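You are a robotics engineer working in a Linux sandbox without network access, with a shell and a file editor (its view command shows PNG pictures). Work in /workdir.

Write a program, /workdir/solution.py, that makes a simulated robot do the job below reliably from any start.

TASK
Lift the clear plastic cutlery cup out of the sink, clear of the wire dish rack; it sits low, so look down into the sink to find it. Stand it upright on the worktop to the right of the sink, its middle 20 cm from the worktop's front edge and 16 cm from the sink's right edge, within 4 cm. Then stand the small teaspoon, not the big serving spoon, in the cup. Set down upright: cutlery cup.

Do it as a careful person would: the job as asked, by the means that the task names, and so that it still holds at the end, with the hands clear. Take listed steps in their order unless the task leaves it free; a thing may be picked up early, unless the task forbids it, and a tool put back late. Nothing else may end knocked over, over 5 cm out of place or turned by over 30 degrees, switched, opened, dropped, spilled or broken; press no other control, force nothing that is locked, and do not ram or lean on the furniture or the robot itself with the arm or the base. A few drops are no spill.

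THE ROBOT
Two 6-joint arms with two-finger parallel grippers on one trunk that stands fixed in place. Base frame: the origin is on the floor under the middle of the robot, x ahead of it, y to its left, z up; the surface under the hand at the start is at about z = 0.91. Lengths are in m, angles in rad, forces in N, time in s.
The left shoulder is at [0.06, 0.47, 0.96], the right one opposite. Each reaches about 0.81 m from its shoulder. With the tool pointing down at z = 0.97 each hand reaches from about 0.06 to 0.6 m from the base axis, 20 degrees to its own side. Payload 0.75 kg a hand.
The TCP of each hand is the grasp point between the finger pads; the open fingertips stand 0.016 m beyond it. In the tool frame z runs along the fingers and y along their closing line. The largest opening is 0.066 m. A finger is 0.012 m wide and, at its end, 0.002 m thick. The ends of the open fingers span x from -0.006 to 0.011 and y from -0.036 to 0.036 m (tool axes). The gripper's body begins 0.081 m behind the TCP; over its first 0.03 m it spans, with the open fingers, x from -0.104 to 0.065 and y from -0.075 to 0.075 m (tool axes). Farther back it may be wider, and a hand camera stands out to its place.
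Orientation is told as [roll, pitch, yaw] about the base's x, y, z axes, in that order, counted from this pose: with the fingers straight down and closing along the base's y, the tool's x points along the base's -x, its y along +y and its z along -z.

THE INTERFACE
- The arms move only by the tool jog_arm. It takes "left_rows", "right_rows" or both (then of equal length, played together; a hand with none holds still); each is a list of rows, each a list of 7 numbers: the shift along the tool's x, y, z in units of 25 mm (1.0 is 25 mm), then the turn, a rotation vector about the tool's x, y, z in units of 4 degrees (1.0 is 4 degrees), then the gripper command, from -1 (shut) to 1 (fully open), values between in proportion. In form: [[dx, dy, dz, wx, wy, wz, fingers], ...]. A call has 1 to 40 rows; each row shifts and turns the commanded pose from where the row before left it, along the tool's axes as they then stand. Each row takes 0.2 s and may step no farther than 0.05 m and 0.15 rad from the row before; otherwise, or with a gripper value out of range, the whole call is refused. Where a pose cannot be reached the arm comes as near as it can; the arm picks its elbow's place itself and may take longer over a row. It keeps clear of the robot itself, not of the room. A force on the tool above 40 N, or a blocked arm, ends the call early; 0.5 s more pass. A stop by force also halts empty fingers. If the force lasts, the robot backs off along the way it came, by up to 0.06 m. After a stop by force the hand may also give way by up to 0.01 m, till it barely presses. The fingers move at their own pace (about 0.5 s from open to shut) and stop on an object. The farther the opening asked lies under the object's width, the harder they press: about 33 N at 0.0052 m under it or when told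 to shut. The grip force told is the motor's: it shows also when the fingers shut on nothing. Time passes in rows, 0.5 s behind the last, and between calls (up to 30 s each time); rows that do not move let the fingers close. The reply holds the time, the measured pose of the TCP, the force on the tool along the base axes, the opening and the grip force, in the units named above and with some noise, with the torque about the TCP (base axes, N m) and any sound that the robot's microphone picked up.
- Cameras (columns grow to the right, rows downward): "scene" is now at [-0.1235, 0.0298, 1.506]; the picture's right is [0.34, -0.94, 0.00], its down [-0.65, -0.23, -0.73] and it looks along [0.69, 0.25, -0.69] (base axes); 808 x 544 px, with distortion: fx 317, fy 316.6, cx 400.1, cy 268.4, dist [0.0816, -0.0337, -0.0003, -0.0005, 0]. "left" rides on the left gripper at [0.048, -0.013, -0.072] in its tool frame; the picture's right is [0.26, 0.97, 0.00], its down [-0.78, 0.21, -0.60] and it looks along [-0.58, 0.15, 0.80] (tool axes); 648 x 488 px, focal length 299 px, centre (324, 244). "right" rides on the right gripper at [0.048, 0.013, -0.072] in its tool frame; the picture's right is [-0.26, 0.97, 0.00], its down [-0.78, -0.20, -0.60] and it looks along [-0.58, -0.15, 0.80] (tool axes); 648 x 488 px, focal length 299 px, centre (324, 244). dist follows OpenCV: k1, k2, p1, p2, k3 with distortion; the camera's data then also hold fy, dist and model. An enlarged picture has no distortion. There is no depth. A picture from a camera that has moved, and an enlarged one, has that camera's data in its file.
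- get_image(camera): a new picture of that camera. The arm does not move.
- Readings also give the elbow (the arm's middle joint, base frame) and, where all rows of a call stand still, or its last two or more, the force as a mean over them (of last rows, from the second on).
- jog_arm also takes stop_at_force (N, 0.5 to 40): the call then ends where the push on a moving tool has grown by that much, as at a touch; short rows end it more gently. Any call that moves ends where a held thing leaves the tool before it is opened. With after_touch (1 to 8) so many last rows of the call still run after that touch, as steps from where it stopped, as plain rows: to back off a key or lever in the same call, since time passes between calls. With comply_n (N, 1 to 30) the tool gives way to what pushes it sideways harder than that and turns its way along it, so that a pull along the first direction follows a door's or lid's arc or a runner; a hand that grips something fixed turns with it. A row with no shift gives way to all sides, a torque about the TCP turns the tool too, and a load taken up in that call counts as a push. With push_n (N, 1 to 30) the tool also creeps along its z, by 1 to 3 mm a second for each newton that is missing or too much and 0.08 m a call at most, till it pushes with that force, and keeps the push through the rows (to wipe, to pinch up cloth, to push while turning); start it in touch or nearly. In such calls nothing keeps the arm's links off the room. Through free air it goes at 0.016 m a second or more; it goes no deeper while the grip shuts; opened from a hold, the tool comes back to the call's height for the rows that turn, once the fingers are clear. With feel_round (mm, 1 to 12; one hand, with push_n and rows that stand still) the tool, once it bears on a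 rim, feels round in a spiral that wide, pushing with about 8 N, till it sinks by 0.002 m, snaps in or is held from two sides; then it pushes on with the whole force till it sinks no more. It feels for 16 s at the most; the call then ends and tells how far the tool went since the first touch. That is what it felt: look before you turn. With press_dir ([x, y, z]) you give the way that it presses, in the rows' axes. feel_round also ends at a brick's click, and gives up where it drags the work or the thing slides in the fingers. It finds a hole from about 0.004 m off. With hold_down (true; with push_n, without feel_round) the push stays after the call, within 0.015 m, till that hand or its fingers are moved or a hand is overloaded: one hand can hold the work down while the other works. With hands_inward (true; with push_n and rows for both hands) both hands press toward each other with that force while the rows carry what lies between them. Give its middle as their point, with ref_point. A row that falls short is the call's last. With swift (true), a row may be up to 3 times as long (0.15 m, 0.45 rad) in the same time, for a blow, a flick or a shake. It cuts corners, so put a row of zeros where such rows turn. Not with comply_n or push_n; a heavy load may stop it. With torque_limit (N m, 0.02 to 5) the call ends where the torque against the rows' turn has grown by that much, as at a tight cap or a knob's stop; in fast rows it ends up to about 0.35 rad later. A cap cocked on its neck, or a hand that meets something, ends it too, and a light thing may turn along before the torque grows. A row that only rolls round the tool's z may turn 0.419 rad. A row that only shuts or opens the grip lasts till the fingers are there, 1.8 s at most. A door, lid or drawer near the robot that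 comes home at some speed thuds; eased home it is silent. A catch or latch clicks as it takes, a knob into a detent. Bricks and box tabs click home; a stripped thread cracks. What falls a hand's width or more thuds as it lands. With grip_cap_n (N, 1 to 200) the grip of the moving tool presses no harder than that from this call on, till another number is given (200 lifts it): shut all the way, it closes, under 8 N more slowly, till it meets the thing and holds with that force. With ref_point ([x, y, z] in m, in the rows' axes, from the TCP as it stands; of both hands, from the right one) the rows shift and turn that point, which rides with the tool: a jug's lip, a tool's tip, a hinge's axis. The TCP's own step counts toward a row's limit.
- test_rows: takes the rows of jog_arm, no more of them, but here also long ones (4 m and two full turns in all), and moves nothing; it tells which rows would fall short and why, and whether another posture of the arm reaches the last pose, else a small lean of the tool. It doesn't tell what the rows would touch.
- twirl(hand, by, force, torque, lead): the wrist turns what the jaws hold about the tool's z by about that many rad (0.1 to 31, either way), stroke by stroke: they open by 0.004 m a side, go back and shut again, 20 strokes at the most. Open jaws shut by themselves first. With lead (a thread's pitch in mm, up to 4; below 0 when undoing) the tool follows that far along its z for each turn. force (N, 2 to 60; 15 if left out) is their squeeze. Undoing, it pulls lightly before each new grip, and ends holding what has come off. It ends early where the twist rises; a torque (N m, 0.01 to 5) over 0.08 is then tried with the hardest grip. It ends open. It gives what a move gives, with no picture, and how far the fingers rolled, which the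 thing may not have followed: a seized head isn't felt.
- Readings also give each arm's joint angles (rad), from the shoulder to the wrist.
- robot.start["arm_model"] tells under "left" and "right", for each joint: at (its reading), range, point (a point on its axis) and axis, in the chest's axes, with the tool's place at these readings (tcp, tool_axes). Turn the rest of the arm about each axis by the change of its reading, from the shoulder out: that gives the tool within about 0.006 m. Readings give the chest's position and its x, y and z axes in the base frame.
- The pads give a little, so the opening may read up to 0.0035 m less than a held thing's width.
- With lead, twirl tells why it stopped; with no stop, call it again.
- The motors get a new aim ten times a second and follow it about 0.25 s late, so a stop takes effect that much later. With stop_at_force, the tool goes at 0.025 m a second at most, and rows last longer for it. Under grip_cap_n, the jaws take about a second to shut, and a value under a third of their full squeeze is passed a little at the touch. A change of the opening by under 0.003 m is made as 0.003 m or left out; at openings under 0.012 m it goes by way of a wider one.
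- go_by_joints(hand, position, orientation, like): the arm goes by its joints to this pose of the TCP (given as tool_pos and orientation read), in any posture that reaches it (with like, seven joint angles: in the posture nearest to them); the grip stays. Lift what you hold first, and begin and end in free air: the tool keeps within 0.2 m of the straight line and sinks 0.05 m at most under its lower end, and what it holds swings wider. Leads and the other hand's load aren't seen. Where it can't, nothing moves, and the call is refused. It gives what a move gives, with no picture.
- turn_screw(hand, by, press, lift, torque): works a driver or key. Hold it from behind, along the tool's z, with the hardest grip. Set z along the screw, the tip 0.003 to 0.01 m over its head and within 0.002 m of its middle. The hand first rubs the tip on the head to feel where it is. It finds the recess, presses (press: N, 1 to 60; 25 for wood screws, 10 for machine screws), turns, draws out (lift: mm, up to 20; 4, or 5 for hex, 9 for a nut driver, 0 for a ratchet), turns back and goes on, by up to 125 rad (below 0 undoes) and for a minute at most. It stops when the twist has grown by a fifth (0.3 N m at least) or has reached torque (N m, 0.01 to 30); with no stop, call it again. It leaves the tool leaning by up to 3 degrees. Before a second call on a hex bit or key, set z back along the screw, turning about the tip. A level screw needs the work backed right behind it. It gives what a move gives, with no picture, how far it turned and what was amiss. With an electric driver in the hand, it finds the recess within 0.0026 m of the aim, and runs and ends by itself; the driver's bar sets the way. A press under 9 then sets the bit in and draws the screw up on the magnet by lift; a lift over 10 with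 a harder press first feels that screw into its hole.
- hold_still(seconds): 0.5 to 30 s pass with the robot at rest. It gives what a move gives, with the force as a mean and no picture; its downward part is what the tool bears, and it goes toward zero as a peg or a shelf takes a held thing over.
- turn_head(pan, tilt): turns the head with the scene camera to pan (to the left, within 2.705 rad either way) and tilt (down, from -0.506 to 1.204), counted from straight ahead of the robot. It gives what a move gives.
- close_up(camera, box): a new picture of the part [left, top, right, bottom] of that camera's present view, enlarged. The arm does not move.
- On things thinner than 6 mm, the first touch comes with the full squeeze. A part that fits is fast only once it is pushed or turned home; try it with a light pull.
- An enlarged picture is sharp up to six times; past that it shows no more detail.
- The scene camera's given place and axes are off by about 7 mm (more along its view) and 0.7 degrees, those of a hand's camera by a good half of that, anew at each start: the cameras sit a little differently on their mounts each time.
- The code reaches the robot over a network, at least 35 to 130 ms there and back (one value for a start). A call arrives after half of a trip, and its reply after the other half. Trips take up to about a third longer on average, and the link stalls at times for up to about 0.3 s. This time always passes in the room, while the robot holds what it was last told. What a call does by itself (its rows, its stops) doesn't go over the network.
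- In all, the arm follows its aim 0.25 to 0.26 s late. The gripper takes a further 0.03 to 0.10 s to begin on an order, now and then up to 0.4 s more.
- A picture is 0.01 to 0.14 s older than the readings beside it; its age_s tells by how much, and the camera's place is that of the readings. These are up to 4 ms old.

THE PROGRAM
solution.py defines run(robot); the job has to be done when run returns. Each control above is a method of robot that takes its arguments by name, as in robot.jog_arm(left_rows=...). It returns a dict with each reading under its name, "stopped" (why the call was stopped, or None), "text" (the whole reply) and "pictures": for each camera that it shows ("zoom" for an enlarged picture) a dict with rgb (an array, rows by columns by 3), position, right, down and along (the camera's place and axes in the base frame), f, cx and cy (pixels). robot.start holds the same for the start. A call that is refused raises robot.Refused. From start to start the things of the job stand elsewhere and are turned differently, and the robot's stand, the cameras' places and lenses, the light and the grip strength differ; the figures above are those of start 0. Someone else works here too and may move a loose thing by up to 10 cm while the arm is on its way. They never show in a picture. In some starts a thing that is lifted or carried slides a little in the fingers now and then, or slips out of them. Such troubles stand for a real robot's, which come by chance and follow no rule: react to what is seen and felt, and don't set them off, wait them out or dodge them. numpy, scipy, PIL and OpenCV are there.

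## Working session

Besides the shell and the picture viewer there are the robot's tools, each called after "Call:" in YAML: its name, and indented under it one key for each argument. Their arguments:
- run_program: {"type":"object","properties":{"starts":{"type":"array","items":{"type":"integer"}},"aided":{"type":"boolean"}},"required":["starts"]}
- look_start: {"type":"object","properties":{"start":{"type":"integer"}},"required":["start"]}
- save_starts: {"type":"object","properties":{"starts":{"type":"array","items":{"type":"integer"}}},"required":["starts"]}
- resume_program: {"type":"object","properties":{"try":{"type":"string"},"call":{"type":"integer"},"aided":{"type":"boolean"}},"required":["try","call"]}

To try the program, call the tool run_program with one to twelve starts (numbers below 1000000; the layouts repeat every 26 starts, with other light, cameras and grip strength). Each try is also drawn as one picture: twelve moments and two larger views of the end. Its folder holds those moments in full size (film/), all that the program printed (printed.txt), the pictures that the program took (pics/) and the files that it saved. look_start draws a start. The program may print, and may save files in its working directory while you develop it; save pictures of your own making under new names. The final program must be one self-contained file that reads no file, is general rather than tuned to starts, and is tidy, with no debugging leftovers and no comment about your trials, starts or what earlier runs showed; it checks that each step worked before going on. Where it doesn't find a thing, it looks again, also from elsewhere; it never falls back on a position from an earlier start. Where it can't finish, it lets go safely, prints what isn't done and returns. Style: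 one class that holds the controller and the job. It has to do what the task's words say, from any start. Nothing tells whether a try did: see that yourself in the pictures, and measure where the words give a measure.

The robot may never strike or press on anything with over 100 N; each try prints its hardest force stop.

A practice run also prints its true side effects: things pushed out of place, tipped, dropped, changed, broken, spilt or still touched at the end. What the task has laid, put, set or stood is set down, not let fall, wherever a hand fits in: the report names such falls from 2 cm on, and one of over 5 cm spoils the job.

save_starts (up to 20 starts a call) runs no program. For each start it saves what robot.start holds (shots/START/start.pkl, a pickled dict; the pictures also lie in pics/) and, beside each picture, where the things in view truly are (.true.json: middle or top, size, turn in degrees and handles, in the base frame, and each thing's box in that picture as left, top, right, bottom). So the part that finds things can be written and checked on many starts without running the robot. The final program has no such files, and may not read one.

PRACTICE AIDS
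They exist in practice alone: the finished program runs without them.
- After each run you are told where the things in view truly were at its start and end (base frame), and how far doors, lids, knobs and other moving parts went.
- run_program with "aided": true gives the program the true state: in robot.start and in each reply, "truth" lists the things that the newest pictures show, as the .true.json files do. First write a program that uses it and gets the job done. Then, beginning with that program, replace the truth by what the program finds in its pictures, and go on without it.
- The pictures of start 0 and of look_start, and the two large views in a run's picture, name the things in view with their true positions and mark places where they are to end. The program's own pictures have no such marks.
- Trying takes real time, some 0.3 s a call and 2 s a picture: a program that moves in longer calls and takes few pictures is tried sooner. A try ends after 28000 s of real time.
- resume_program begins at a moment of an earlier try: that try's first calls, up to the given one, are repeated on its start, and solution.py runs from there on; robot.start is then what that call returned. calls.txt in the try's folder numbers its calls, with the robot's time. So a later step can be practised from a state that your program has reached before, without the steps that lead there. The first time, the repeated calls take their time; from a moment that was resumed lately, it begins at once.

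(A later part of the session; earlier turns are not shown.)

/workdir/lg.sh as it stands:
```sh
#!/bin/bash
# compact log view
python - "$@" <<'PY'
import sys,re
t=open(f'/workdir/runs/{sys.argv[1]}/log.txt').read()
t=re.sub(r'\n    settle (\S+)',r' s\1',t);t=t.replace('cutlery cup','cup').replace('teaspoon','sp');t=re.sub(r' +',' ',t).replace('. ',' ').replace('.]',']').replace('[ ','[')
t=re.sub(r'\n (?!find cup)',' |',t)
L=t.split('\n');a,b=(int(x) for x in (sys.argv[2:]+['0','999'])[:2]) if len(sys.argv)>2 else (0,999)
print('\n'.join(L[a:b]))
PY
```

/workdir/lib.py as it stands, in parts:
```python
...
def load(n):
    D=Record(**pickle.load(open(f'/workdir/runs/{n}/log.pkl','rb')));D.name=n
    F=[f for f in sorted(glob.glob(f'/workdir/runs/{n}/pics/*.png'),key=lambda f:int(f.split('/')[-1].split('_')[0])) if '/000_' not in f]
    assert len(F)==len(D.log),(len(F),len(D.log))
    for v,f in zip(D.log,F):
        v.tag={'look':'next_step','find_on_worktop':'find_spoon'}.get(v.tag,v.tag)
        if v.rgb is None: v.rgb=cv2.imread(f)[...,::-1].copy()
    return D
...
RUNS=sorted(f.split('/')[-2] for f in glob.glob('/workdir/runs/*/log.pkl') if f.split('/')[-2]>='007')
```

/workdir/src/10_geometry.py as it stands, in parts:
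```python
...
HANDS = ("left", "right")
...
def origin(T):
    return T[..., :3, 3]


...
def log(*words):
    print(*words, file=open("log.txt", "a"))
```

```bash
cd /workdir; cat src/40_grasps.py; cat e6.py e8.py lib.py t22.py; ./lg.sh 023_start391
```

```text
# ------------------------------------------------------- grasps and places

def cup_grasps():
    """Pinches of the three walls without the hook, leaning within the wall's plane."""
    grasps, costs, walls = [], [], []
    sides = (0, -0.003, 0.0465), (-90, 0.0, 0.045), (90, 0.014, 0.0525)
    for (wall, middle, out), lean, flip in itertools.product(sides, np.radians(np.arange(-48, 49, 8)), (0, np.pi)):
        face = frame(turn(Z, np.radians(wall)), 0) @ frame(turn(X, -CUP_TAPER), [middle, out, CUP_HEIGHT])
        R = turn(Y, -lean) @ turn(Z, flip) @ TOOL_DOWN
        grasps.append(face @ frame(R, [0.012 * np.sin(lean), 0, -0.02 * np.cos(lean)]))
        costs.append(0.3 * lean ** 2 + 8 * abs(middle))
        walls.append(wall)
    return Record(poses=np.array(grasps), costs=np.array(costs), walls=np.array(walls))


def spoon_grasps():
    """Pinches across the handle with the fingertips on the worktop; only at the neck may they lean sideways."""
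    grasps, costs, alongs = [], [], []
    for (along, height), lean, cant, flip in itertools.product(
            ((-0.04, 0.0045), (-0.02, 0.0078), (0.005, 0.012)), np.radians(np.arange(-45, 46, 15)),
            np.radians([0, -14, 14, -28, 28, -40, 40]), (0, np.pi)):
        if along > 0 or cant == 0:
            R = turn(X, cant) @ turn(Y, -lean) @ turn(Z, flip) @ TOOL_DOWN
            depth = (height - 0.005 * abs(np.sin(lean)) - 0.013 * abs(np.sin(cant))) / -R[2, 2]
            grasps.append(frame(R, [along, 0, height] + R @ (depth * Z - FINGERTIP)))
            costs.append(0.4 * lean ** 2 + 2.0 * abs(cant) + (0.005 - along) * (8 if flip else 5))
            alongs.append(along)
    return Record(poses=np.array(grasps), costs=np.array(costs), alongs=np.array(alongs))


def upright(points, count):
    """Every one of the points with every one of so many headings."""
    headings = turn(Z, np.arange(count) * 2 * np.pi / count)
    return frame(headings, np.reshape(points, (-1, 1, 3))).reshape(-1, 4, 4)


def standing_in(cup):
    """Poses of the spoon with its bowl on the cup's floor and its back leaning across toward the far rim."""
    tips = frame(turn(Y, np.radians(90 - np.array([22, 15, 8]))), [0.01, 0, CUP_FLOOR + 0.002])
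    return np.concatenate([cup @ upright(np.zeros(3), 24) @ tip @ frame(np.eye(3), -SPOON_TIP) for tip in tips])


def entering(spoons):
    """The same with the bowl over the rim and the handle swung back toward the hand."""
    R = turn(Y, np.radians(20))
    return shifted(spoons @ frame(R, SPOON_TIP - R @ SPOON_TIP), (CUP_HEIGHT + 0.035) * Z)


def leaning_in(cup, count):
    """Random poses of a spoon that leans from the cup's floor against its rim."""
    random = np.random.default_rng(0)
    tips = np.column_stack([random.uniform(-0.028, 0.028, (count, 2)), np.full(count, CUP_FLOOR)])
    out = turn(Z, random.uniform(0, 2 * np.pi, count))[..., 0]
    down = unit(tips - 0.044 * out / np.maximum(np.abs(out).max(1, keepdims=True), 0.8) - [-0.004, 0, CUP_HEIGHT])
    R = turn(Z, heading(down)) @ turn(Y, -np.arcsin(down[:, 2])) @ turn(X, random.uniform(0, 2 * np.pi, count))
    return cup @ frame(R, tips) @ frame(np.eye(3), -SPOON_TIP)


def from_cup(points, cup):
    """Distance from the cup's walls and hook."""
    x, y, z = np.moveaxis(placed(inverted(cup), points), -1, 0)
    wall = np.maximum(np.abs(x + 0.004) - 0.05, np.abs(y) - 0.048) + CUP_TAPER * np.maximum(CUP_HEIGHT - z, 0)
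    hook = np.max([np.abs(x) - 0.017, np.abs(y + 0.058) - 0.01, 0.08 - z], 0)
    return gap(np.minimum(np.abs(wall), hook), z - CUP_HEIGHT)


def from_spoon(points, spoon):
    """Distance from the middle line of a lying spoon."""
    if spoon is None:
        return np.ones(points.shape[:-1])
    x, y, _ = np.moveaxis(placed(inverted(spoon), points), -1, 0)
    return np.hypot(np.maximum(np.abs(x) - SPOON_HALF, 0), y)


import pickle, sys, traceback
class Dev(CutleryJob):
    views=[]
    def picture(self,camera,box=None):
        v=super().picture(camera,box)
        f=sys._getframe(1)
        while f.f_code.co_name in('zoom','zoom_on','zoom_on_worktop','look_down','zoom_on_goal','closer'): f=f.f_back
        v.tag=f.f_code.co_name;v.tools={h:self.tool(h) for h in HANDS};v.opening={h:self.state[h+'_opening'] for h in HANDS}
        v.expect=self.carried() if self.held else None;v.cup=self.cup;v.spoon=self.spoon;v.truth=[]
        self.views.append(v);return v
def run(robot):
    np.set_printoptions(suppress=True,linewidth=200)
    j=Dev(robot)
    try: j.run()
    finally:
        for v in j.views: v.pose=corrected(v,j.arms,j.errors);v.rgb=v.hidden=None
        pickle.dump(dict(log=j.views,arms=j.arms,errors=j.errors,sink=j.sink,edge=j.edge,goal=j.goal,mount=j.mount),open('log.pkl','wb'))


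class Forced(Dev):
    def __init__(self,robot):
        super().__init__(robot);g=self.spoon_grasps;self.steep=np.abs(g.poses[:,1,2])>.45;self.steep&=np.abs(np.arctan2(g.poses[:,1,2],-g.poses[:,2,2]))>.6
        self.forced=0
    def plan_spoon(self,cup):
        if 'nostage' in FORCE and cup is not self.cup and not self.cup_asides and from_spoon(origin(cup),self.spoon)>.06: return Record(ease=-1,final=True)
        if 'cant' in FORCE and self.forced<2:
            g=self.spoon_grasps;real=self.eases
            def eases(grasps,poses,raised,cup=None):
                e=real(grasps,poses,raised,cup)
                return np.where(self.steep,e,-1) if poses is self.spoon else e
            self.eases=eases;p=super().plan_spoon(cup);del self.eases
            if p.ease>0: self.forced+=1;return p
        return super().plan_spoon(cup)
Dev=Forced
import glob,json,pickle,time,sys
exec(''.join(open(f).read() for f in sorted(glob.glob('/workdir/src/*.py'))))
from mont import mont
np.set_printoptions(suppress=True,linewidth=200,precision=3)
def load(n):
    D=Record(**pickle.load(open(f'/workdir/runs/{n}/log.pkl','rb')));D.name=n
    F=[f for f in sorted(glob.glob(f'/workdir/runs/{n}/pics/*.png'),key=lambda f:int(f.split('/')[-1].split('_')[0])) if '/000_' not in f]
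    assert len(F)==len(D.log),(len(F),len(D.log))
    for v,f in zip(D.log,F):
        v.tag={'look':'next_step','find_on_worktop':'find_spoon'}.get(v.tag,v.tag)
        if v.rgb is None: v.rgb=cv2.imread(f)[...,::-1].copy()
    return D
def tr(v,name):
    for t in v.truth:
        if t['name']==name and 'centre' in t: return t
def cup_true(v):
    t=tr(v,'cutlery cup')
    if t is None: return None
    return frame(turn(Z,np.radians(t['yaw']+90)),[*t['centre'][:2],t['foot_top_z'][0]])@frame(np.eye(3),[0,0.009,0])
def spoon_true(v):
    t=tr(v,'teaspoon')
    return None if t is None else frame(turn(Z,np.radians(t['yaw'])),[*t['centre'][:2],TOP])
def ortho(v,T,half=0.075,step=0.00025,lines=True):
    g=plane_grid(T,(-half,-half),(half+step/2,half+step/2),step)
    im=rectify(v,g)[0][::-1,::-1,::-1].astype(np.uint8).copy()
    if lines:
        n=round(0.01/step);c=len(im)//2
        for t in range(c%n,len(im),n): im[t,::4]=(0,0,255);im[::4,t]=(0,0,255)
        im[c]=(0,0,255);im[:,c]=(0,0,255)
    return im
def hide(D,v):
    if getattr(v,'hidden',None) is not None: return v
    G=[]
    for h in HANDS:
        if v.camera in (h,'scene'):
            q=v.q+D.errors[h][:6] if v.camera==h else inverse(D.arms[h],v.tools[h])
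            g=arm_outlines(D.arms[h],q,v.opening[h]);G+=g[:2] if v.camera==h else g
    v.hidden=covered(v,G);return v
def draw(v,shape,T,im=None,col=(0,0,255)):
    if im is None:
        im=v.rgb[...,::-1].copy()
        c,_=cv2.findContours(v.hidden,cv2.RETR_LIST,cv2.CHAIN_APPROX_SIMPLE);cv2.drawContours(im,c,-1,(0,255,255),1)
    if T is not None:
        for p in project(v,placed(T,shape.points[shape.edges>0])):
            if abs(p).max()<3000: cv2.circle(im,(int(p[0]*8),int(p[1]*8)),6,col,-1,cv2.LINE_AA,3)
    return im
CUP,SP=cup_shape(),spoon_shape()
RUNS=sorted(f.split('/')[-2] for f in glob.glob('/workdir/runs/*/log.pkl') if f.split('/')[-2]>='007')
exec(open('t20.py').read().split('lib.log=')[0])
D=load('021_start340');j=job(D);j.mount=D.mount;V=[(i,hide(D,v)) for i,v in enumerate(D.log) if v.tag=='next_step']
j.overview=D.log[0]
j.map_things(V[0][1]);j.spoon=frame(turn(Z,np.radians(-24)),[.643,-.125,TOP]);j.map_things(V[1][1])
g=j.spoon_grasps;tools=j.spoon@g.poses
for h in HANDS:
    a=j.arms[h]
    for k in range(len(tools)):
        q=inverse(a,np.array([tools[k],backed(tools[k],.07),shifted(tools[k],.05*Z)]))
        s=slack(q)
        if s.min()>-.25:
            print(h,k,g.alongs[k],g.poses[k][:3,2].round(2),s.round(2),q[0].round(2),j.clearance(h,q,None,True).round(3))
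im=V[1][1].rgb[...,::-1].copy()
grid=plane_grid(j.sink,*WORK_AREA,.002)
for p in project(V[1][1],grid[(np.abs(j.things)<.0021)]): cv2.circle(im,(int(p[0]),int(p[1])),0,(0,0,255))
cv2.imwrite('v.png',im)
print(j.arms['right'],EASY_RANGE, pickle.load(open('shots/0/start.pkl','rb'))['arm_model']['right']['range'])
matches 10 of 9
SETBACK the hand cameras show too little of the worktop
matches 12 of 9
edges -0.137 [-0.118 -0.117 -0.107 -0.103 -0.106 -0.104]
goal [0.4624 -0.0855 0.91 ] t 101
 find cup scene 0.30 [0.496 -0.213 0.91 ] -14 |find sp scene 1.16 0.03 [0.545 -0.09 0.91 ] 106 |sink 0.69 0.67 [0.485 0.179 0.657]
CUP left 0.97 False 14 [0.323 0.005 0.91 ] t 116 |hover 0.70 0.77 [-2 -2 -0 2 0 -1] |shut 0.0012 |held cup 0.46 1.11 [4 -2 -4 -1 -2 1] |carry 0.92 0 |held cup 0.35 1.15 [4 -2 -4 -0 0 0] |carry 0.99 0 s-0.4 s1.3 s2.3 s1.7 s2.7 s2.7 s2.4 s2.4 s2.4 s5.0 |down [-1.4 -1 0.1]
 find cup scene 0.59 [0.313 0.006 0.91 ] -29 |find sp scene 1.15 0.03 [0.546 -0.089 0.91 ] 106
CUP right 0.98 True 35 [0.462 -0.085 0.91 ] t 164 |hover 0.56 0.84 [82 -21 -2 -0 0 7]
SETBACK the cup is no longer where it was
 find cup scene 0.62 [0.375 -0.051 0.909] -22 |find sp scene 0.71 0.22 [0.555 -0.176 0.912] 100 |find sp right 1.36 0.03 [0.545 -0.087 0.91 ] 107
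CUP right 0.95 True 32 [0.462 -0.085 0.91 ] t 201 |hover 0.60 0.90 [2 1 -1 -0 -1 -0] |shut 0.0013 |held cup 0.46 1.28 [1 -0 3 1 2 0] |carry 0.93 0 |held cup 0.41 0.44 [-1 -0 -2 -0 -0 -0] |carry 0.98 0 s0.4 s-0.2 s0.4 s0.6 s-0.9 s1.1 s2.0 s2.6 s2.3 s2.9 s4.4 |down [0.7 -0.1 -1 ]
 find cup scene 0.53 [0.459 -0.085 0.911] -130 |find sp scene 0.27 0.00 [0.557 0.006 0.91 ] -152 |find sp right 0.71 0.28 [0.558 -0.181 0.912] 102 |find sp left 0.72 0.00 [0.556 -0.075 0.91 ] 110
CUP right 0.99 False 36 [0.352 -0.325 0.91 ] t 286 |hover 0.56 0.91 [-2 4 -1 1 -1 0] |shut 0.0013 |held cup 0.35 0.60 [-0 -3 1 0 0 -0] |carry 1.00 0 |held cup 0.47 1.22 [-2 2 -2 0 2 0] |carry 1.00 0 s-0.9 s0.5 s0.5 s0.8 s1.0 s0.4 s1.9 s3.1 |down [0.9 -0.7 -0.4]
 find cup scene 0.55 [0.348 -0.322 0.912] 0 |find sp scene 1.16 0.03 [0.546 -0.09 0.91 ] 106
CUP right 0.99 True 40 [0.462 -0.085 0.91 ] t 335 |hover 0.59 0.93 [6 -2 -0 0 -1 -0] |shut 0.0013 |held cup 0.40 1.22 [-2 -1 2 0 2 0] |carry 0.94 0 |held cup 0.48 0.62 [-2 -1 -2 -0 0 0] |carry 0.90 0 s1.0 s3.0 s2.0 s2.3 s3.3 s2.4 s3.0 s4.7 |down [0.6 1.3 0.8]
 find cup scene 0.54 [0.459 -0.085 0.909] -169 |find sp scene 0.29 0.01 [0.495 -0.022 0.91 ] -175 |find sp right 0.65 0.12 [0.567 -0.174 0.911] -78 |find sp left 0.68 0.00 [0.557 -0.076 0.91 ] 110
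CUP right 0.99 False 40 [0.352 -0.325 0.91 ] t 415 |hover 0.55 0.92 [-1 2 -0 1 -1 0] |shut 0.0013 |held cup 0.53 0.65 [-3 -1 -1 1 1 0] |carry 1.00 0 |held cup 0.41 1.26 [0 -2 -0 -0 0 1] |carry 1.00 0 s0.6 s1.2 s2.0 s0.7 s1.6 s2.8 s4.3 |down [0.1 1.2 -0.5]
 find cup scene 0.54 [0.345 -0.321 0.912] 0 |find sp scene 1.16 0.03 [0.546 -0.09 0.91 ] 106
CUP right 0.99 True 40 [0.462 -0.085 0.91 ] t 460 |hover 0.59 0.92 [6 -2 0 0 -1 -0] |shut 0.0013 |held cup 0.40 1.22 [-2 -2 2 0 1 1] |carry 1.00 0 |held cup 0.50 0.61 [-2 -1 -1 -0 1 -0] |carry 0.91 0 s1.6 s2.0 s1.4 s0.1 s1.7 s2.1 s2.8 s3.7 s5.1 |down [0.8 -1.9 -2.6]
 find cup scene 0.55 [0.461 -0.087 0.909] -170 |find sp scene 0.34 0.02 [0.508 -0.023 0.91 ] -179 |find sp right 0.71 0.25 [0.558 -0.185 0.912] 102 |find sp left 0.72 0.00 [0.557 -0.076 0.91 ] 111
CUP right 0.99 False 40 [0.352 -0.325 0.91 ] t 544 |hover 0.54 0.92 [-0 2 -0 1 -1 0] |shut 0.0013 |held cup 0.53 0.63 [-3 -1 -1 1 1 0] |carry 1.00 0 |held cup 0.39 1.26 [-1 -1 -2 0 2 0] |carry 1.00 0 s-1.6 s-0.9 s-1.5 s-1.4 s-1.3 s-0.8 s-1.4 s0.0 s0.9 s2.4 s4.0 |down [-0.3 -0.5 -4.2]
 find cup scene 0.54 [0.346 -0.322 0.912] 1 |find sp scene 1.16 0.03 [0.545 -0.089 0.91 ] 107
CUP right 0.99 True 40 [0.462 -0.085 0.91 ] t 591 |hover 0.57 0.92 [6 -2 -0 0 -1 0] |shut 0.0013 |held cup 0.40 1.24 [1 -1 0 0 1 1] |carry 0.98 0 |held cup 0.51 0.64 [-1 -0 -1 0 0 -0] |carry 0.98 0 s-0.3 s1.2 s3.0 s1.2 s2.1 s2.7 s1.5 s2.1 s3.4 s4.7 |down [-0 1.7 1.6]
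 find cup scene 0.53 [0.457 -0.085 0.91 ] -169 |find sp scene 0.33 0.01 [0.495 -0.022 0.91 ] -175 |find sp right 0.63 0.13 [0.569 -0.172 0.911] -76 |find sp left 0.74 0.00 [0.557 -0.076 0.909] 110
SETBACK no arm can take the sp
 find cup scene 0.53 [0.457 -0.085 0.91 ] -169 |find sp scene 0.49 0.12 [0.555 -0.247 0.91 ] -120 |find sp right 0.54 0.02 [0.548 -0.095 0.911] 107 |find sp left 0.75 0.00 [0.557 -0.075 0.91 ] 110
SETBACK no arm can take the sp
 find cup scene 0.53 [0.457 -0.085 0.909] -169 |find sp scene 0.30 0.00 [0.495 -0.022 0.91 ] -175 |find sp right 0.71 0.27 [0.558 -0.181 0.911] 102 |find sp left 0.73 0.00 [0.555 -0.076 0.91 ] 111
SETBACK no arm can take the sp
 find cup scene 0.54 [0.457 -0.085 0.909] -169 |find sp scene 0.55 0.13 [0.549 -0.245 0.91 ] -126 |find sp right 0.67 0.14 [0.569 -0.174 0.911] -77 |find sp left 0.75 0.00 [0.557 -0.076 0.91 ] 110
SETBACK no arm can take the sp
 find cup scene 0.54 [0.457 -0.085 0.91 ] -169 |find sp scene 0.32 0.01 [0.494 -0.023 0.91 ] -175 |find sp right 0.55 0.03 [0.549 -0.095 0.91 ] 106 |find sp left 0.75 0.00 [0.557 -0.075 0.91 ] 110
SETBACK no arm can take the sp
 find cup scene 0.53 [0.457 -0.085 0.91 ] -169 |find sp scene 0.32 0.01 [0.494 -0.023 0.91 ] -175 |find sp right 0.70 0.27 [0.558 -0.181 0.911] 102 |find sp left 0.81 0.00 [0.553 -0.074 0.91 ] 112
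SETBACK no arm can take the sp
 find cup scene 0.54 [0.457 -0.085 0.909] -169 |find sp scene 0.31 0.01 [0.493 -0.023 0.91 ] -175 |find sp right 0.70 0.25 [0.558 -0.185 0.912] 102 |find sp left 0.80 0.00 [0.554 -0.077 0.91 ] 111
SETBACK no arm can take the sp
 find cup scene 0.54 [0.457 -0.085 0.91 ] -169 |find sp scene 0.34 0.00 [0.495 -0.023 0.91 ] -175 |find sp right 0.71 0.27 [0.559 -0.181 0.911] 102 |find sp left 0.76 0.00 [0.554 -0.075 0.91 ] 113
SETBACK no arm can take the sp
 find cup scene 0.54 [0.457 -0.085 0.91 ] -169 |find sp scene 0.50 0.12 [0.555 -0.247 0.91 ] -120 |find sp right 0.66 0.12 [0.567 -0.175 0.911] -78 |find sp left 0.79 0.00 [0.553 -0.072 0.911] 114
SETBACK no arm can take the sp
 find cup scene 0.53 [0.457 -0.085 0.91 ] -169 |find sp scene 0.51 0.11 [0.555 -0.247 0.91 ] -120 |find sp right 0.72 0.27 [0.558 -0.181 0.911] 103 |find sp left 0.78 0.00 [0.557 -0.076 0.91 ] 110
SETBACK no arm can take the sp
```

```bash
cd /workdir; cat t20.py | head -30; cat src/20_camera.py; ls runs/023_start391 | head -20; cat runs/023_start391/printed.txt | head
```

```text
from lib import *
import lib
class R_: Refused=KeyError
def job(D):
    r=R_();r.start=pickle.load(open('shots/0/start.pkl','rb'));j=CutleryJob(r)
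    j.sink,j.edge,j.goal,j.errors,j.arms=D.sink,D.edge,D.goal,D.errors,D.arms;j.closer=lambda v,s,f:f;return j
lib.log=lambda *w:print(*w,end=' ')
for n in sys.argv[1:]:
    D=load(n);j=job(D);V=[(i,hide(D,v)) for i,v in enumerate(D.log) if v.tag=='next_step'];first=V[0][1]
    j.spoon=None;j.map_things(first);j.spoon=j.find_spoon(first);j.map_things(first);print()
    for i,v in V[1:8]:
        j.cup=D.log[i+2].cup if i+2<len(D.log) else v.cup
        print(n[9:],i,end='');j.find_spoon(v);j.find_spoon(altered(v,rgb=np.minimum(changes(v,first).rgb,UNCHANGED)));print()
    for i,v in [(i,v) for i,v in enumerate(D.log) if v.tag=='look_over_worktop'][:6]:
        j.cup=v.cup;print(i,end='');j.find_spoon(hide(D,v));print()


# ----------------------------------------------------------------- cameras

def make_view(picture, camera, q):
    """A picture with its camera's pose as told; calibration corrects `pose` later."""
    R = from_rotvec(to_rotvec(np.array([picture["right"], picture["down"], picture["along"]]).T))
    told = frame(R, np.array(picture["position"], float))
    return Record(camera=camera, q=q, rgb=np.asarray(picture["rgb"]), dist=picture.get("dist"),
                  f=np.array([picture["f"], picture.get("fy") or picture["f"]]),
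                  centre=np.array([picture["cx"], picture["cy"]]) - 0.5, told=told, pose=told)


def altered(view, **fields):
    return Record(**{**vars(view), **fields})


def project(view, points):
    """Pixels of base-frame points."""
    local = (points - origin(view.pose)) @ axes(view.pose)
    n = local[..., :2] / np.maximum(local[..., 2:], 1e-4)
    if view.dist is not None:
        r2 = np.minimum((n ** 2).sum(-1, keepdims=True), 2.6)
        n = n * (1 + r2 * (view.dist[0] + r2 * (view.dist[1] + r2 * view.dist[4])))
    return n * view.f + view.centre


def in_picture(view, pixels, border=1):
    return ((pixels >= border) & (pixels <= np.array(view.rgb.shape[1::-1]) - 1 - border)).all(-1)


def sample(image, pixels):
    """Bilinear image values at an array of pixels."""
    flat = np.clip(pixels, -1e4, 1e4).reshape(-1, 2).astype(np.float32)
    padded = np.pad(flat, ((0, -len(flat) % 1024), (0, 0))).reshape(-1, 1024, 2)
    values = cv2.remap(image, padded, None, cv2.INTER_LINEAR, borderMode=cv2.BORDER_REPLICATE)
    return values.reshape(-1, *image.shape[2:])[:len(flat)].reshape(pixels.shape[:-1] + image.shape[2:])


def plane_grid(T, low, high, step):
    """Points of a rectangle that spans low..high along the first two axes of the frame T."""
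    a, b = np.meshgrid(np.arange(low[0], high[0], step), np.arange(low[1], high[1], step), indexing="ij")
    return placed(T, np.stack([a, b, 0 * a], -1))


def rectify(view, grid):
    """The picture as seen on a grid of points, and which of them it covers."""
    pixels = project(view, grid)
    return sample(view.rgb, pixels).astype(np.float32), in_picture(view, pixels)


def on_plane(eye, rays, height):
    return eye + rays * ((height - eye[..., 2:]) / rays[..., 2:])


def blur(image, sigma):
    return cv2.GaussianBlur(image, (0, 0), sigma)


def masked_blur(image, mask, sigma):
    weight = mask.astype(np.float32).reshape(mask.shape + (1,) * (image.ndim - 2))
    return blur(image * weight, sigma) / (blur(weight, sigma).reshape(weight.shape) + 1e-6)


# ------------------------------------------------------------- the worktop

def find_sink_corner(view):
    """Frame at the sink's front right corner: bright worktop outside, dark basin inside."""
    step, length, band = 0.005, 56, 8
    kernel = np.zeros((length + band, length + band), np.float32)
    kernel[:band, band:] = kernel[band:, :band] = 1
    kernel[band:2 * band, band:] = kernel[band:, band:2 * band] = -1
    best, corner = 0.6, None
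    for yaw in np.radians(np.arange(-15, 16, 2.5)):
        grid = plane_grid(frame(turn(Z, yaw), TOP * Z), (0.15, -0.6), (1.0, 1.0), step)
        colour, seen = rectify(view, grid)
        score = cv2.matchTemplate(colour.mean(-1), kernel, cv2.TM_CCOEFF_NORMED, mask=np.abs(kernel))
        contrast = cv2.matchTemplate(colour.mean(-1), kernel, cv2.TM_CCORR) / (kernel > 0).sum()
        score = np.where((contrast > 25) & seen[band:1 - length, band:1 - length], np.nan_to_num(score), 0)
        i, j = np.unravel_index(score.argmax(), score.shape)
        if score[i, j] > best:
            best, corner = score[i, j], frame(turn(Z, yaw), grid[i + band, j + band])
    return corner


def find_border(view, start, along, bright, span, reach):
    """A point on a straight border whose bright side lies toward `bright`, and its direction."""
    plane = frame(np.array([along, bright, Z]).T, start)
    grid = plane_grid(plane, (span[0], reach[0]), (span[1], reach[1]), 0.001)
    colour, seen = rectify(view, grid)
    grey = cv2.GaussianBlur(colour.mean(-1), (0, 0), sigmaX=1.0, sigmaY=3.0)
    inside = ndimage.minimum_filter1d(grey, 24, axis=1)
    rise = np.zeros_like(grey)
    rise[:, 2:-15] = np.minimum(grey[:, 4:-13], inside[:, 17:]) - grey[:, :-17]
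    rise *= ndimage.minimum_filter1d(seen, 30, axis=1)
    rows = np.arange(0, len(grid), 4)
    rows = rows[rise[rows].max(1) > 20]
    if len(rows) < 12:
        return None
    points = grid[rows, rise[rows].argmax(1)]
    pairs = np.random.default_rng(0).integers(len(points), size=(300, 2))
    ways = unit(points[pairs[:, 0]] - points[pairs[:, 1]])
    close = norm(np.cross(points - points[pairs[:, :1]], ways[:, None])) < 0.002
    close &= (np.abs(ways @ along) > 0.997)[:, None]
    chosen = points[close[close.sum(1).argmax()]]
    if len(chosen) < 12:
        return None
    way = np.linalg.svd(chosen - chosen.mean(0))[2][0]
    return Record(point=chosen.mean(0), way=way * np.sign(way @ along), support=len(chosen))


def find_things(view, grid):
    """Cells of a 2 mm grid that differ from the worktop by more than its specks and shadows do."""
    colour, seen = rectify(view, grid)
    colour = cv2.medianBlur(colour.astype(np.uint8), 7).astype(np.float32) + 8
    plain = np.median(colour[seen], 0)
    shade = colour / plain
    tint = norm(shade / shade.mean(-1, keepdims=True) - 1)
    return ndimage.binary_opening(seen & ((tint > 0.17) | (shade.mean(-1) < 0.4)), np.ones((9, 9)))


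# -------------------------------------------------------- self-calibration

def speckles(view, grid, allowed):
    """Features of the worktop's pattern: their camera rays and descriptors."""
    colour, seen = rectify(view, grid)
    grey, eye = colour.mean(-1), origin(view.pose)
    fineness = norm(grid - eye) ** 1.5 / np.sqrt(eye[2] - TOP) / view.f[0]
    usable = seen & allowed & (fineness < 0.002)
    if usable.sum() < 3000:
        return None
    usable &= ndimage.minimum_filter(blur(grey, 2.0) > 0.55 * np.percentile(grey[usable], 80), 11)
    detail = masked_blur(grey, usable, 0.7) - masked_blur(grey, usable, 6.0)
    detail /= np.sqrt(masked_blur(detail ** 2, usable, 25.0)) + 0.7
    image = np.clip(128 + 32 * detail * usable, 0, 255).astype(np.uint8)
    sift = cv2.SIFT_create(2500)
    places = {(round(k.pt[0], 1), round(k.pt[1], 1)) for k in sift.detect(image, usable.astype(np.uint8))
              if k.size < 9}
    if len(places) < 20:
        return None
    keys, words = sift.compute(image, [cv2.KeyPoint(u, v, 5.0, 0) for u, v in sorted(places)])
    cells = np.array([k.pt for k in keys])
    points = grid[0, 0] + cells[:, 1:] * (grid[1, 0] - grid[0, 0]) + cells[:, :1] * (grid[0, 1] - grid[0, 0])
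    return Record(places=points[:, :2].astype(np.float32), rays=unit((points - eye) @ axes(view.pose)),
                  words=unit(words - words.mean(0)))


def match_speckles(a, b):
    """Rays of two views that meet the same specks of the worktop."""
    if a is None or b is None:
        return None
    alike = a.words @ b.words.T
    for axis in (0, 1):
        alike[np.abs(a.places[:, axis, None] - b.places[:, axis]) > 0.07] = -1
    j = alike.argmax(1)
    i = np.flatnonzero((alike.argmax(0)[j] == np.arange(len(j))) & (alike.max(1) > 0.62))
    if len(i) < 15:
        return None
    _, agree = cv2.findHomography(a.places[i], b.places[j[i]], cv2.RANSAC, 0.001, maxIters=4000)
    if agree is None or agree.sum() < 15:
        return None
    i = i[agree[:, 0] > 0]
    i = i[np.linspace(0, len(i) - 1, min(len(i), 30)).astype(int)]
    return a.rays[i], b.rays[j[i]]


def fingertip_corners(view):
    """Pixels of the four corners of the open fingertips, in the order of TIP_CORNERS."""
    grey = cv2.cvtColor(view.rgb, cv2.COLOR_RGB2GRAY)
    mirrored = view.camera == "left"
    grey = grey[:, ::-1] if mirrored else grey
    corners = []
    for (u0, u1, v0, v1), ways in (((150, 290, 160, 270), (-77, -10)), ((380, 520, 115, 225), (-132, 165))):
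        patch = cv2.resize(grey[v0:v1, u0:u1], None, fx=3, fy=3, interpolation=cv2.INTER_CUBIC)
        dark = cv2.threshold(patch, 0, 1, cv2.THRESH_BINARY_INV | cv2.THRESH_OTSU)[1]
        labels, _ = ndimage.label(dark)
        v, u = np.nonzero(labels == np.bincount(labels[dark > 0], minlength=1).argmax())
        for way in np.radians(ways):
            out = u * np.cos(way) + v * np.sin(way)
            tip = out > out.max() - 1
            corners.append([(u[tip].mean() - 1) / 3 + u0, (v[tip].mean() - 1) / 3 + v0])
    corners = np.array(corners)
    if mirrored:
        corners = corners[[2, 3, 0, 1]] * [-1, 1] + [grey.shape[1] - 1, 0]
    return corners


def mount_shift(view, tool):
    """How far a hand camera sits off its told place, from the open fingertips; None if unclear."""
    seen, tips = fingertip_corners(view), placed(tool, TIP_CORNERS)
    best = least_squares(lambda shift: (project(view, tips - axes(view.pose) @ shift) - seen).ravel(), np.zeros(3))
    return best.x if np.abs(best.fun).max() < 2.0 and norm(best.x) < 0.016 else None


def corrected(view, arms, errors):
    """A camera's true pose, given its arm's six joint offsets and its six mounting errors."""
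    error, pose = errors[view.camera], view.told
    if view.camera in arms:
        arm = arms[view.camera]
        pose = forward(arm, view.q + error[:6]) @ inverted(forward(arm, view.q)) @ pose
    return nudged(pose, error[6:])


def solve_errors(views, matches, arms):
    """The errors of arms and cameras under which all views agree on the worktop's specks."""
    cameras = (*HANDS, "scene")
    mean = np.zeros((3, 12))
    spread = np.array([[*np.radians([2, 0.6, 0.6, 4, 1, 4]), *[0.004] * 3, *np.radians([0.4] * 3)]] * 2
                      + [[*[0] * 6, 0.007, 0.007, 0.01, *np.radians([0.7] * 3)]])
    play = np.array([*[0.0007] * 3, *np.radians([0.1] * 3)])
    for k, hand in enumerate(HANDS):
        shifts = [mount_shift(v, forward(arms[hand], v.q)) for v in views if v.camera == hand]
        shifts = [shift for shift in shifts if shift is not None]
        if shifts:
            mean[k, 6:9], spread[k, 6:9] = np.median(shifts, 0), 0.0007
    which = np.concatenate([np.tile(pair, (len(rays[0]), 1)) for pair, rays in matches.items()])
    rays = np.concatenate([np.stack(rays, 1) for rays in matches.values()])

    def errors_of(x):
        return dict(zip(cameras, mean + spread * x[:36].reshape(3, 12)))

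    def residuals(x):
        errors = errors_of(x)
        poses = nudged(np.array([corrected(v, arms, errors) for v in views]), play * x[36:].reshape(-1, 6))[which]
        spots = on_plane(origin(poses), apply(axes(poses), rays), TOP)
        apart = (spots[:, 0, :2] - spots[:, 1, :2]) / (0.002 * norm(norm(spots - origin(poses))))[:, None]
        return np.r_[x, (apart / (1 + apart ** 2 / 4) ** 0.25).ravel()]

    return errors_of(least_squares(residuals, np.zeros(36 + 6 * len(views)), max_nfev=10).x)
calls.txt
film
film.png
log.pkl
log.txt
pics
printed.txt
solution.py
Setback: the hand cameras show too little of the worktop
Setback: the cutlery cup is no longer where it was
Setback: no arm can take the teaspoon
Setback: no arm can take the teaspoon
Setback: no arm can take the teaspoon
Setback: no arm can take the teaspoon
Setback: no arm can take the teaspoon
Setback: no arm can take the teaspoon
Setback: no arm can take the teaspoon
Setback: no arm can take the teaspoon
```

```bash
cd /workdir; cat > t31.py <<'E'
exec(open('t20.py').read().split('lib.log=')[0])
D=load('023_start391')
for i,v in enumerate(D.log[:34]): print(i,v.tag,v.camera,v.rgb.shape,origin(v.pose).round(3))
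print(D.errors, D.sink, D.edge)
ims=[cv2.resize(v.rgb[...,::-1],(400,300)) for v in D.log[:24]]
cv2.imwrite('v.png',np.vstack([np.hstack(ims[k:k+4]) for k in range(0,24,4)]))
E
python t31.py
```

```text
0 survey scene (544, 808, 3) [-0.125  0.001  1.506]
1 prepare scene (545, 808, 3) [-0.125  0.001  1.506]
2 calibrate scene (545, 808, 3) [-0.125  0.001  1.506]
3 calibrate right (488, 648, 3) [ 0.37  -0.179  1.18 ]
4 calibrate right (488, 648, 3) [ 0.368 -0.188  1.114]
5 calibrate right (488, 648, 3) [ 0.343 -0.202  1.184]
6 calibrate right (488, 648, 3) [ 0.352 -0.195  1.15 ]
7 calibrate left (488, 648, 3) [0.313 0.101 1.162]
8 calibrate left (488, 648, 3) [0.327 0.082 1.095]
9 calibrate left (488, 648, 3) [0.312 0.122 1.154]
10 calibrate left (488, 648, 3) [0.325 0.006 1.12 ]
11 survey scene (544, 808, 3) [-0.125  0.001  1.506]
12 prepare scene (545, 808, 3) [-0.125  0.001  1.506]
13 calibrate scene (545, 808, 3) [-0.125  0.001  1.506]
14 calibrate right (488, 648, 3) [ 0.368 -0.176  1.177]
15 calibrate right (488, 648, 3) [ 0.367 -0.187  1.115]
16 calibrate right (488, 648, 3) [ 0.339 -0.206  1.185]
17 calibrate right (488, 648, 3) [ 0.355 -0.191  1.151]
18 calibrate left (488, 648, 3) [0.309 0.098 1.166]
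19 calibrate left (488, 648, 3) [0.327 0.083 1.095]
20 calibrate left (488, 648, 3) [0.312 0.124 1.153]
21 calibrate left (488, 648, 3) [0.327 0.003 1.122]
22 next_step scene (545, 808, 3) [-0.125  0.001  1.506]
23 find_cup scene (545, 808, 3) [-0.125  0.001  1.506]
24 find_spoon scene (545, 808, 3) [-0.125  0.001  1.506]
25 look_into_sink left (488, 648, 3) [0.435 0.228 1.078]
26 hover left (488, 648, 3) [0.418 0.236 0.883]
27 check_held_cup left (488, 648, 3) [0.422 0.221 1.1  ]
28 check_held_cup scene (545, 808, 3) [-0.124  0.001  1.506]
29 check_held_cup left (488, 648, 3) [0.292 0.067 1.108]
30 check_held_cup scene (545, 808, 3) [-0.124  0.001  1.506]
31 next_step scene (545, 808, 3) [-0.125  0.001  1.506]
32 find_cup scene (545, 808, 3) [-0.125  0.001  1.506]
33 find_spoon scene (545, 808, 3) [-0.125  0.001  1.506]
{'left': array([-0.001, -0.001, -0.006,  0.002, -0.044, -0.01 ,  0.001, -0.003, -0.001, -0.003,  0.002,  0.004]), 'right': array([ 0.002,  0.   , -0.001, -0.001,  0.003, -0.002,  0.   , -0.004, -0.008, -0.001, -0.001, -0.001]), 'scene': array([ 0.   ,  0.   ,  0.   ,  0.   ,  0.   ,  0.   , -0.001, -0.   , -0.006, -0.004,  0.002,  0.002])} [[ 1.     0.003  0.     0.369]
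 [-0.003  1.     0.     0.075]
 [ 0.     0.     1.     0.91 ]
 [ 0.     0.     0.     1.   ]] -0.10641666274602085
```

View /workdir/v.png

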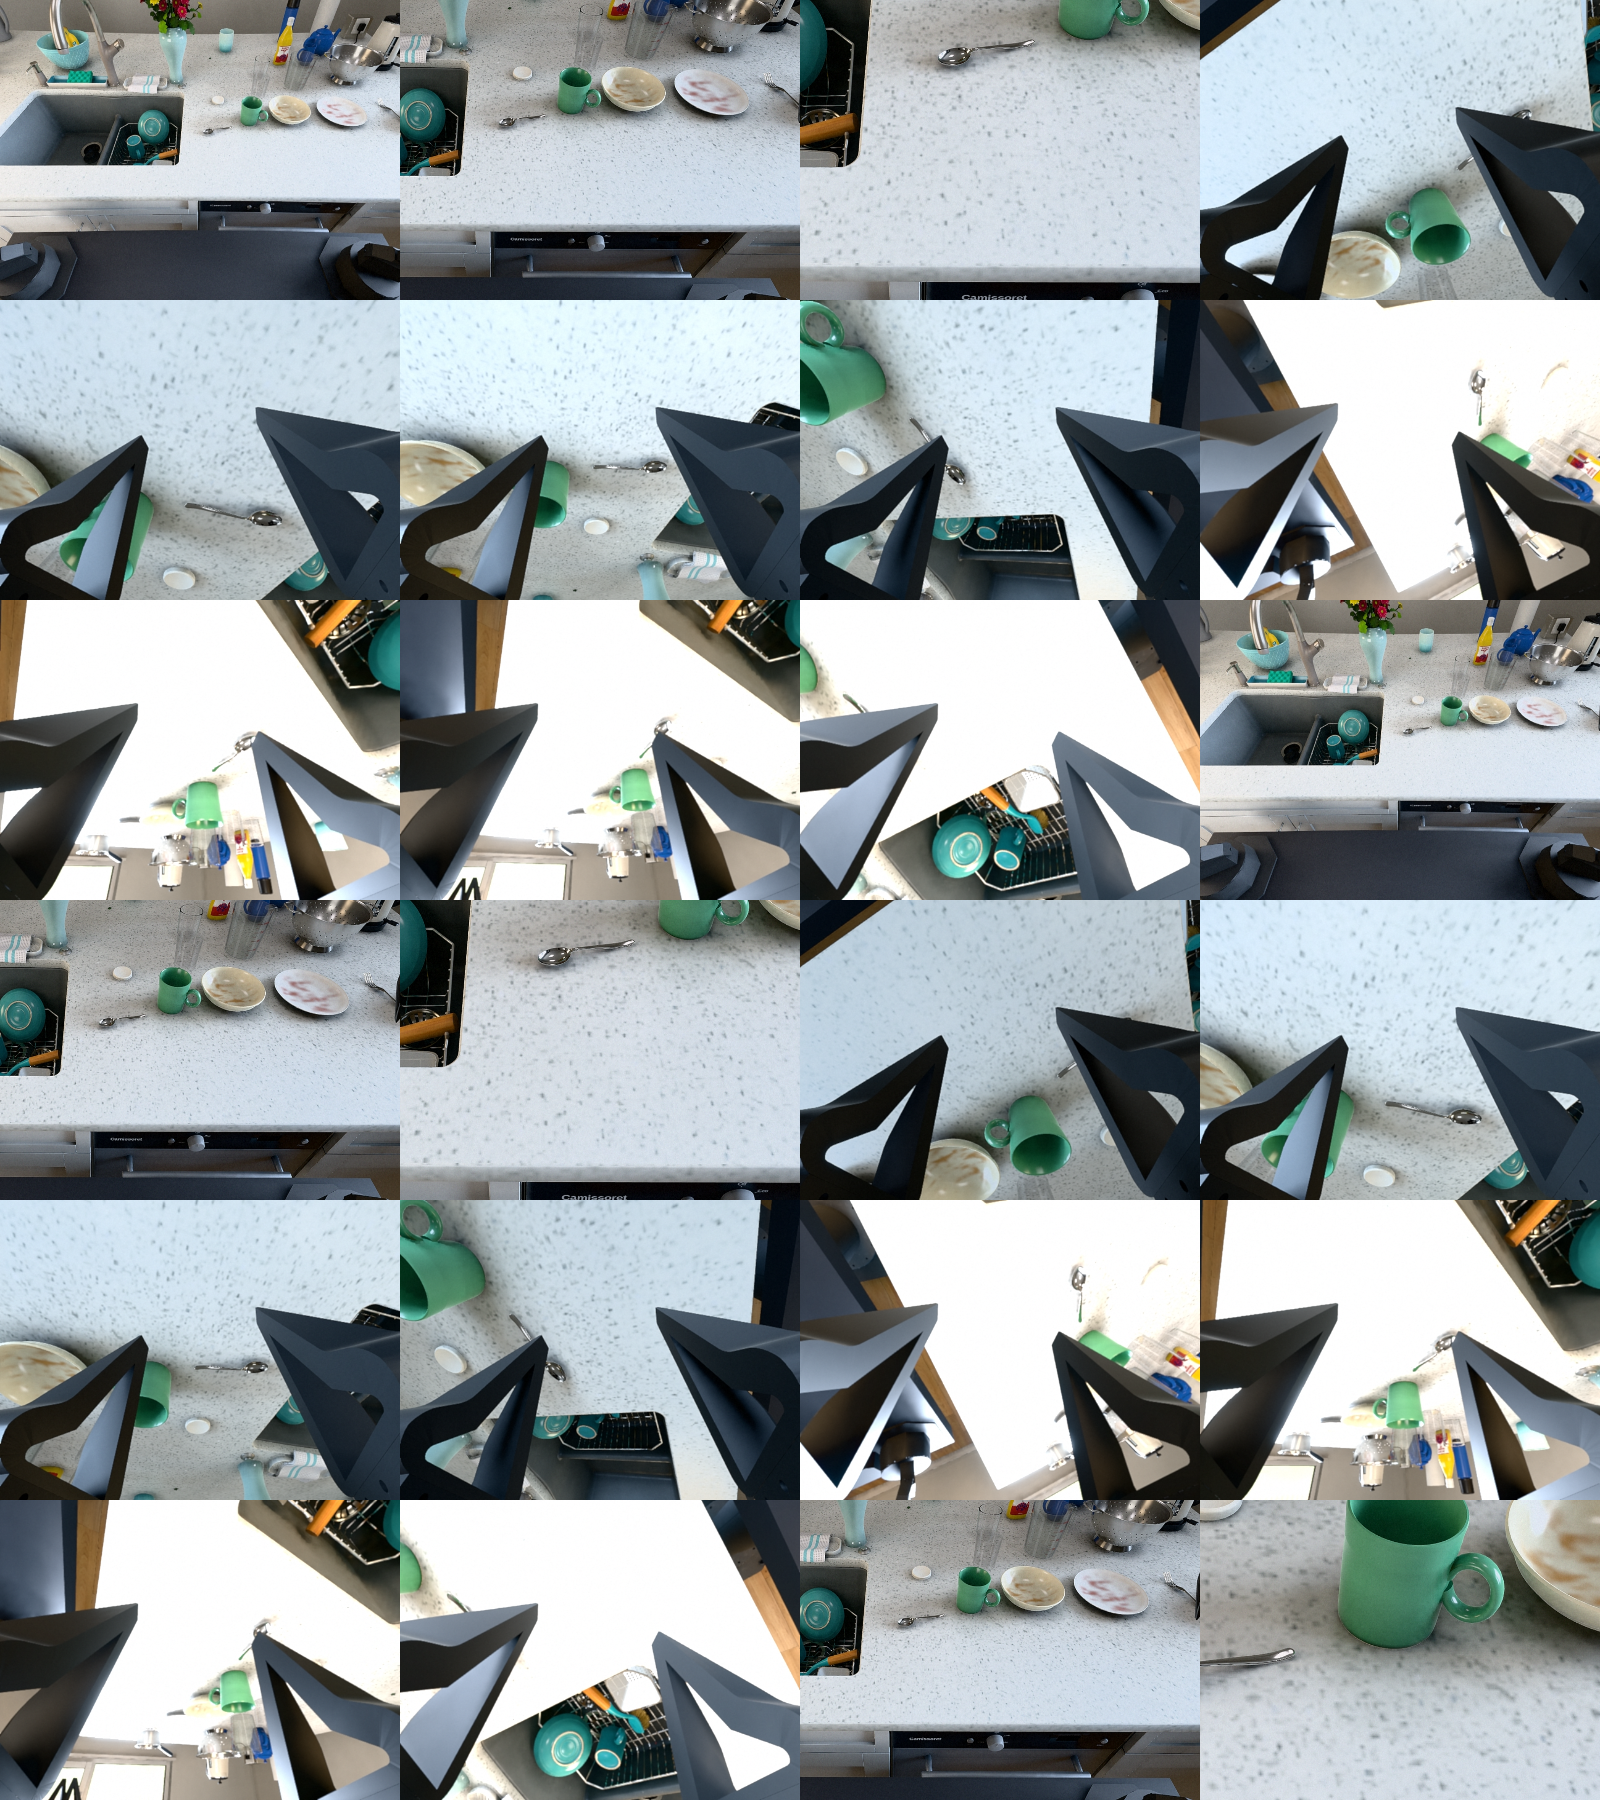

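```bash
cd /workdir
cat > t32.py <<'E'
import glob,cv2,numpy as np
rows=[]
for d in sorted(glob.glob('runs/0*_start*')):
    r=[]
    for c in('left','right'):
        F=sorted([f for f in glob.glob(d+f'/pics/*_{c}.png') if '/000_' not in f],key=lambda f:int(f.split('/')[-1].split('_')[0]))[:4]
        if not F: r.append(-1);continue
        r.append(np.mean([(cv2.imread(f).min(-1)>=250).mean() for f in F]))
    rows.append((max(r),d[5:],np.round(r,2)))
rows.sort(key=lambda x:-x[0])
print(len(rows))
for r in rows[:22]: print(r[1],r[2])
E
python t32.py
cat > t33.py <<'E'
exec(open('t20.py').read().split('lib.log=')[0])
D=load('023_start391')
L=[(i,v) for i,v in enumerate(D.log) if v.camera=='left'][8:20]
for i,v in L: print(i,v.tag,v.f,(v.rgb.min(-1)>=250).mean().round(2))
ims=[cv2.resize(v.rgb[...,::-1],(400,300)) for i,v in L]
cv2.imwrite('v.png',np.vstack([np.hstack(ims[k:k+4]) for k in range(0,12,4)]))
for n in RUNS[-14:]:
    D=Record(**pickle.load(open(f'/workdir/runs/{n}/log.pkl','rb')));print(n,[np.degrees(D.errors[h][:6]).round(1) for h in HANDS])
E
python t33.py
```

```text
125
023_start391 [0.45 0.  ]
019_start328 [0.44 0.  ]
020_start346 [0.   0.36]
020_start348 [0.35 0.02]
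012_start70 [0.3  0.14]
016_start276 [0.  0.2]
020_start349 [0.12 0.19]
010_start55 [0.   0.18]
015_start262 [0.18 0.  ]
016_start273 [0.   0.18]
018_start295 [0.17 0.  ]
013_start99 [0.16 0.06]
023_start392 [0.16 0.  ]
020_start344 [0.16 0.  ]
006_start4 [0.15 0.  ]
023_start394 [0.14 0.  ]
012_start88 [0.13 0.12]
008_start1 [0.   0.13]
022_start379 [0.13 0.07]
012_start79 [0.12 0.  ]
021_start344 [0.12 0.  ]
016_start281 [0.   0.12]
25 look_into_sink [298.7 298.7] 0.13
26 hover [298.7 298.7] 0.12
27 check_held_cup [298.7 298.7] 0.21
29 check_held_cup [298.7 298.7] 0.44
49 look_over_worktop [298.7 298.7] 0.26
50 find_spoon [1777.9 1777.9] 0.2
68 look_over_worktop [298.7 298.7] 0.27
69 find_spoon [1792.4 1792.4] 0.22
87 look_over_worktop [298.7 298.7] 0.27
88 find_spoon [1792.4 1792.4] 0.43
106 look_over_worktop [298.7 298.7] 0.32
107 find_spoon [1777.9 1777.9] 0.39
019_start328 [array([-0. , -0. ,  0. ,  0. , -0.9, -1.6]), array([ 0.2,  0. , -0.3, -1. , -0.1, -6.6])]
021_start339 [array([ 0.5, -0.1, -0.6,  1.1, -2.8,  0.7]), array([-1.1, -0.3,  0.1,  0.4,  0.2, -1.3])]
021_start340 [array([-0.9, -0. , -0.1,  1.1,  1.1, -1.6]), array([-1.3, -0.1,  0.1,  3.6, -0.7,  0.4])]
021_start342 [array([ 0.5,  0.1, -0.2, -1.1,  1.8,  0.9]), array([ 1.2,  0.1,  0. , -2.9,  1.5, -5.1])]
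021_start344 [array([-1.7, -0.1,  0. ,  4.5,  0.4,  2.4]), array([-1.4, -0.1,  0.1,  2.9, -0.2,  0.6])]
022_start365 [array([ 0.4, -0.2, -0.4,  1.2, -3. ,  0.1]), array([-1. , -0.2,  0.1,  0.3,  0.2, -1.1])]
022_start366 [array([-0.8,  0.1, -0.2,  1.1,  1.2, -2. ]), array([-1.2, -0.1,  0.1,  3.6, -0.7,  0.8])]
022_start379 [array([-1.3,  0. ,  0.1,  2.4,  0.9, -0.5]), array([-0.9, -0.1,  0.2,  2.7, -0.8, -1.5])]
022_start387 [array([ 1. ,  0.1,  0. , -2.3,  1.6,  1.6]), array([ 1.2,  0.1, -0.1, -2.9,  1.7,  3.8])]
023_start391 [array([-0. , -0. , -0.3,  0.1, -2.5, -0.6]), array([ 0.1,  0. , -0.1, -0. ,  0.1, -0.1])]
023_start392 [array([-0.9, -0. , -0. ,  1.1,  1.1, -2. ]), array([-1.3, -0.1, -0. ,  3.6, -0.7,  1.1])]
023_start394 [array([ 0.3,  0.3, -0.3, -0.8,  1.8,  0.4]), array([ 1.4,  0.3,  0.1, -3.1,  1.3, -4.1])]
023_start405 [array([-1.5, -0.2,  0.1,  2.6,  1.1, -0.6]), array([-0.8, -0.1,  0.1,  2.8, -0.8, -1.1])]
023_start408 [array([ 0.7, -0.1,  0.3, -1.7, -0.6,  2.9]), array([-1. , -0.2,  0.2,  2.1,  0.8, -1.7])]
```

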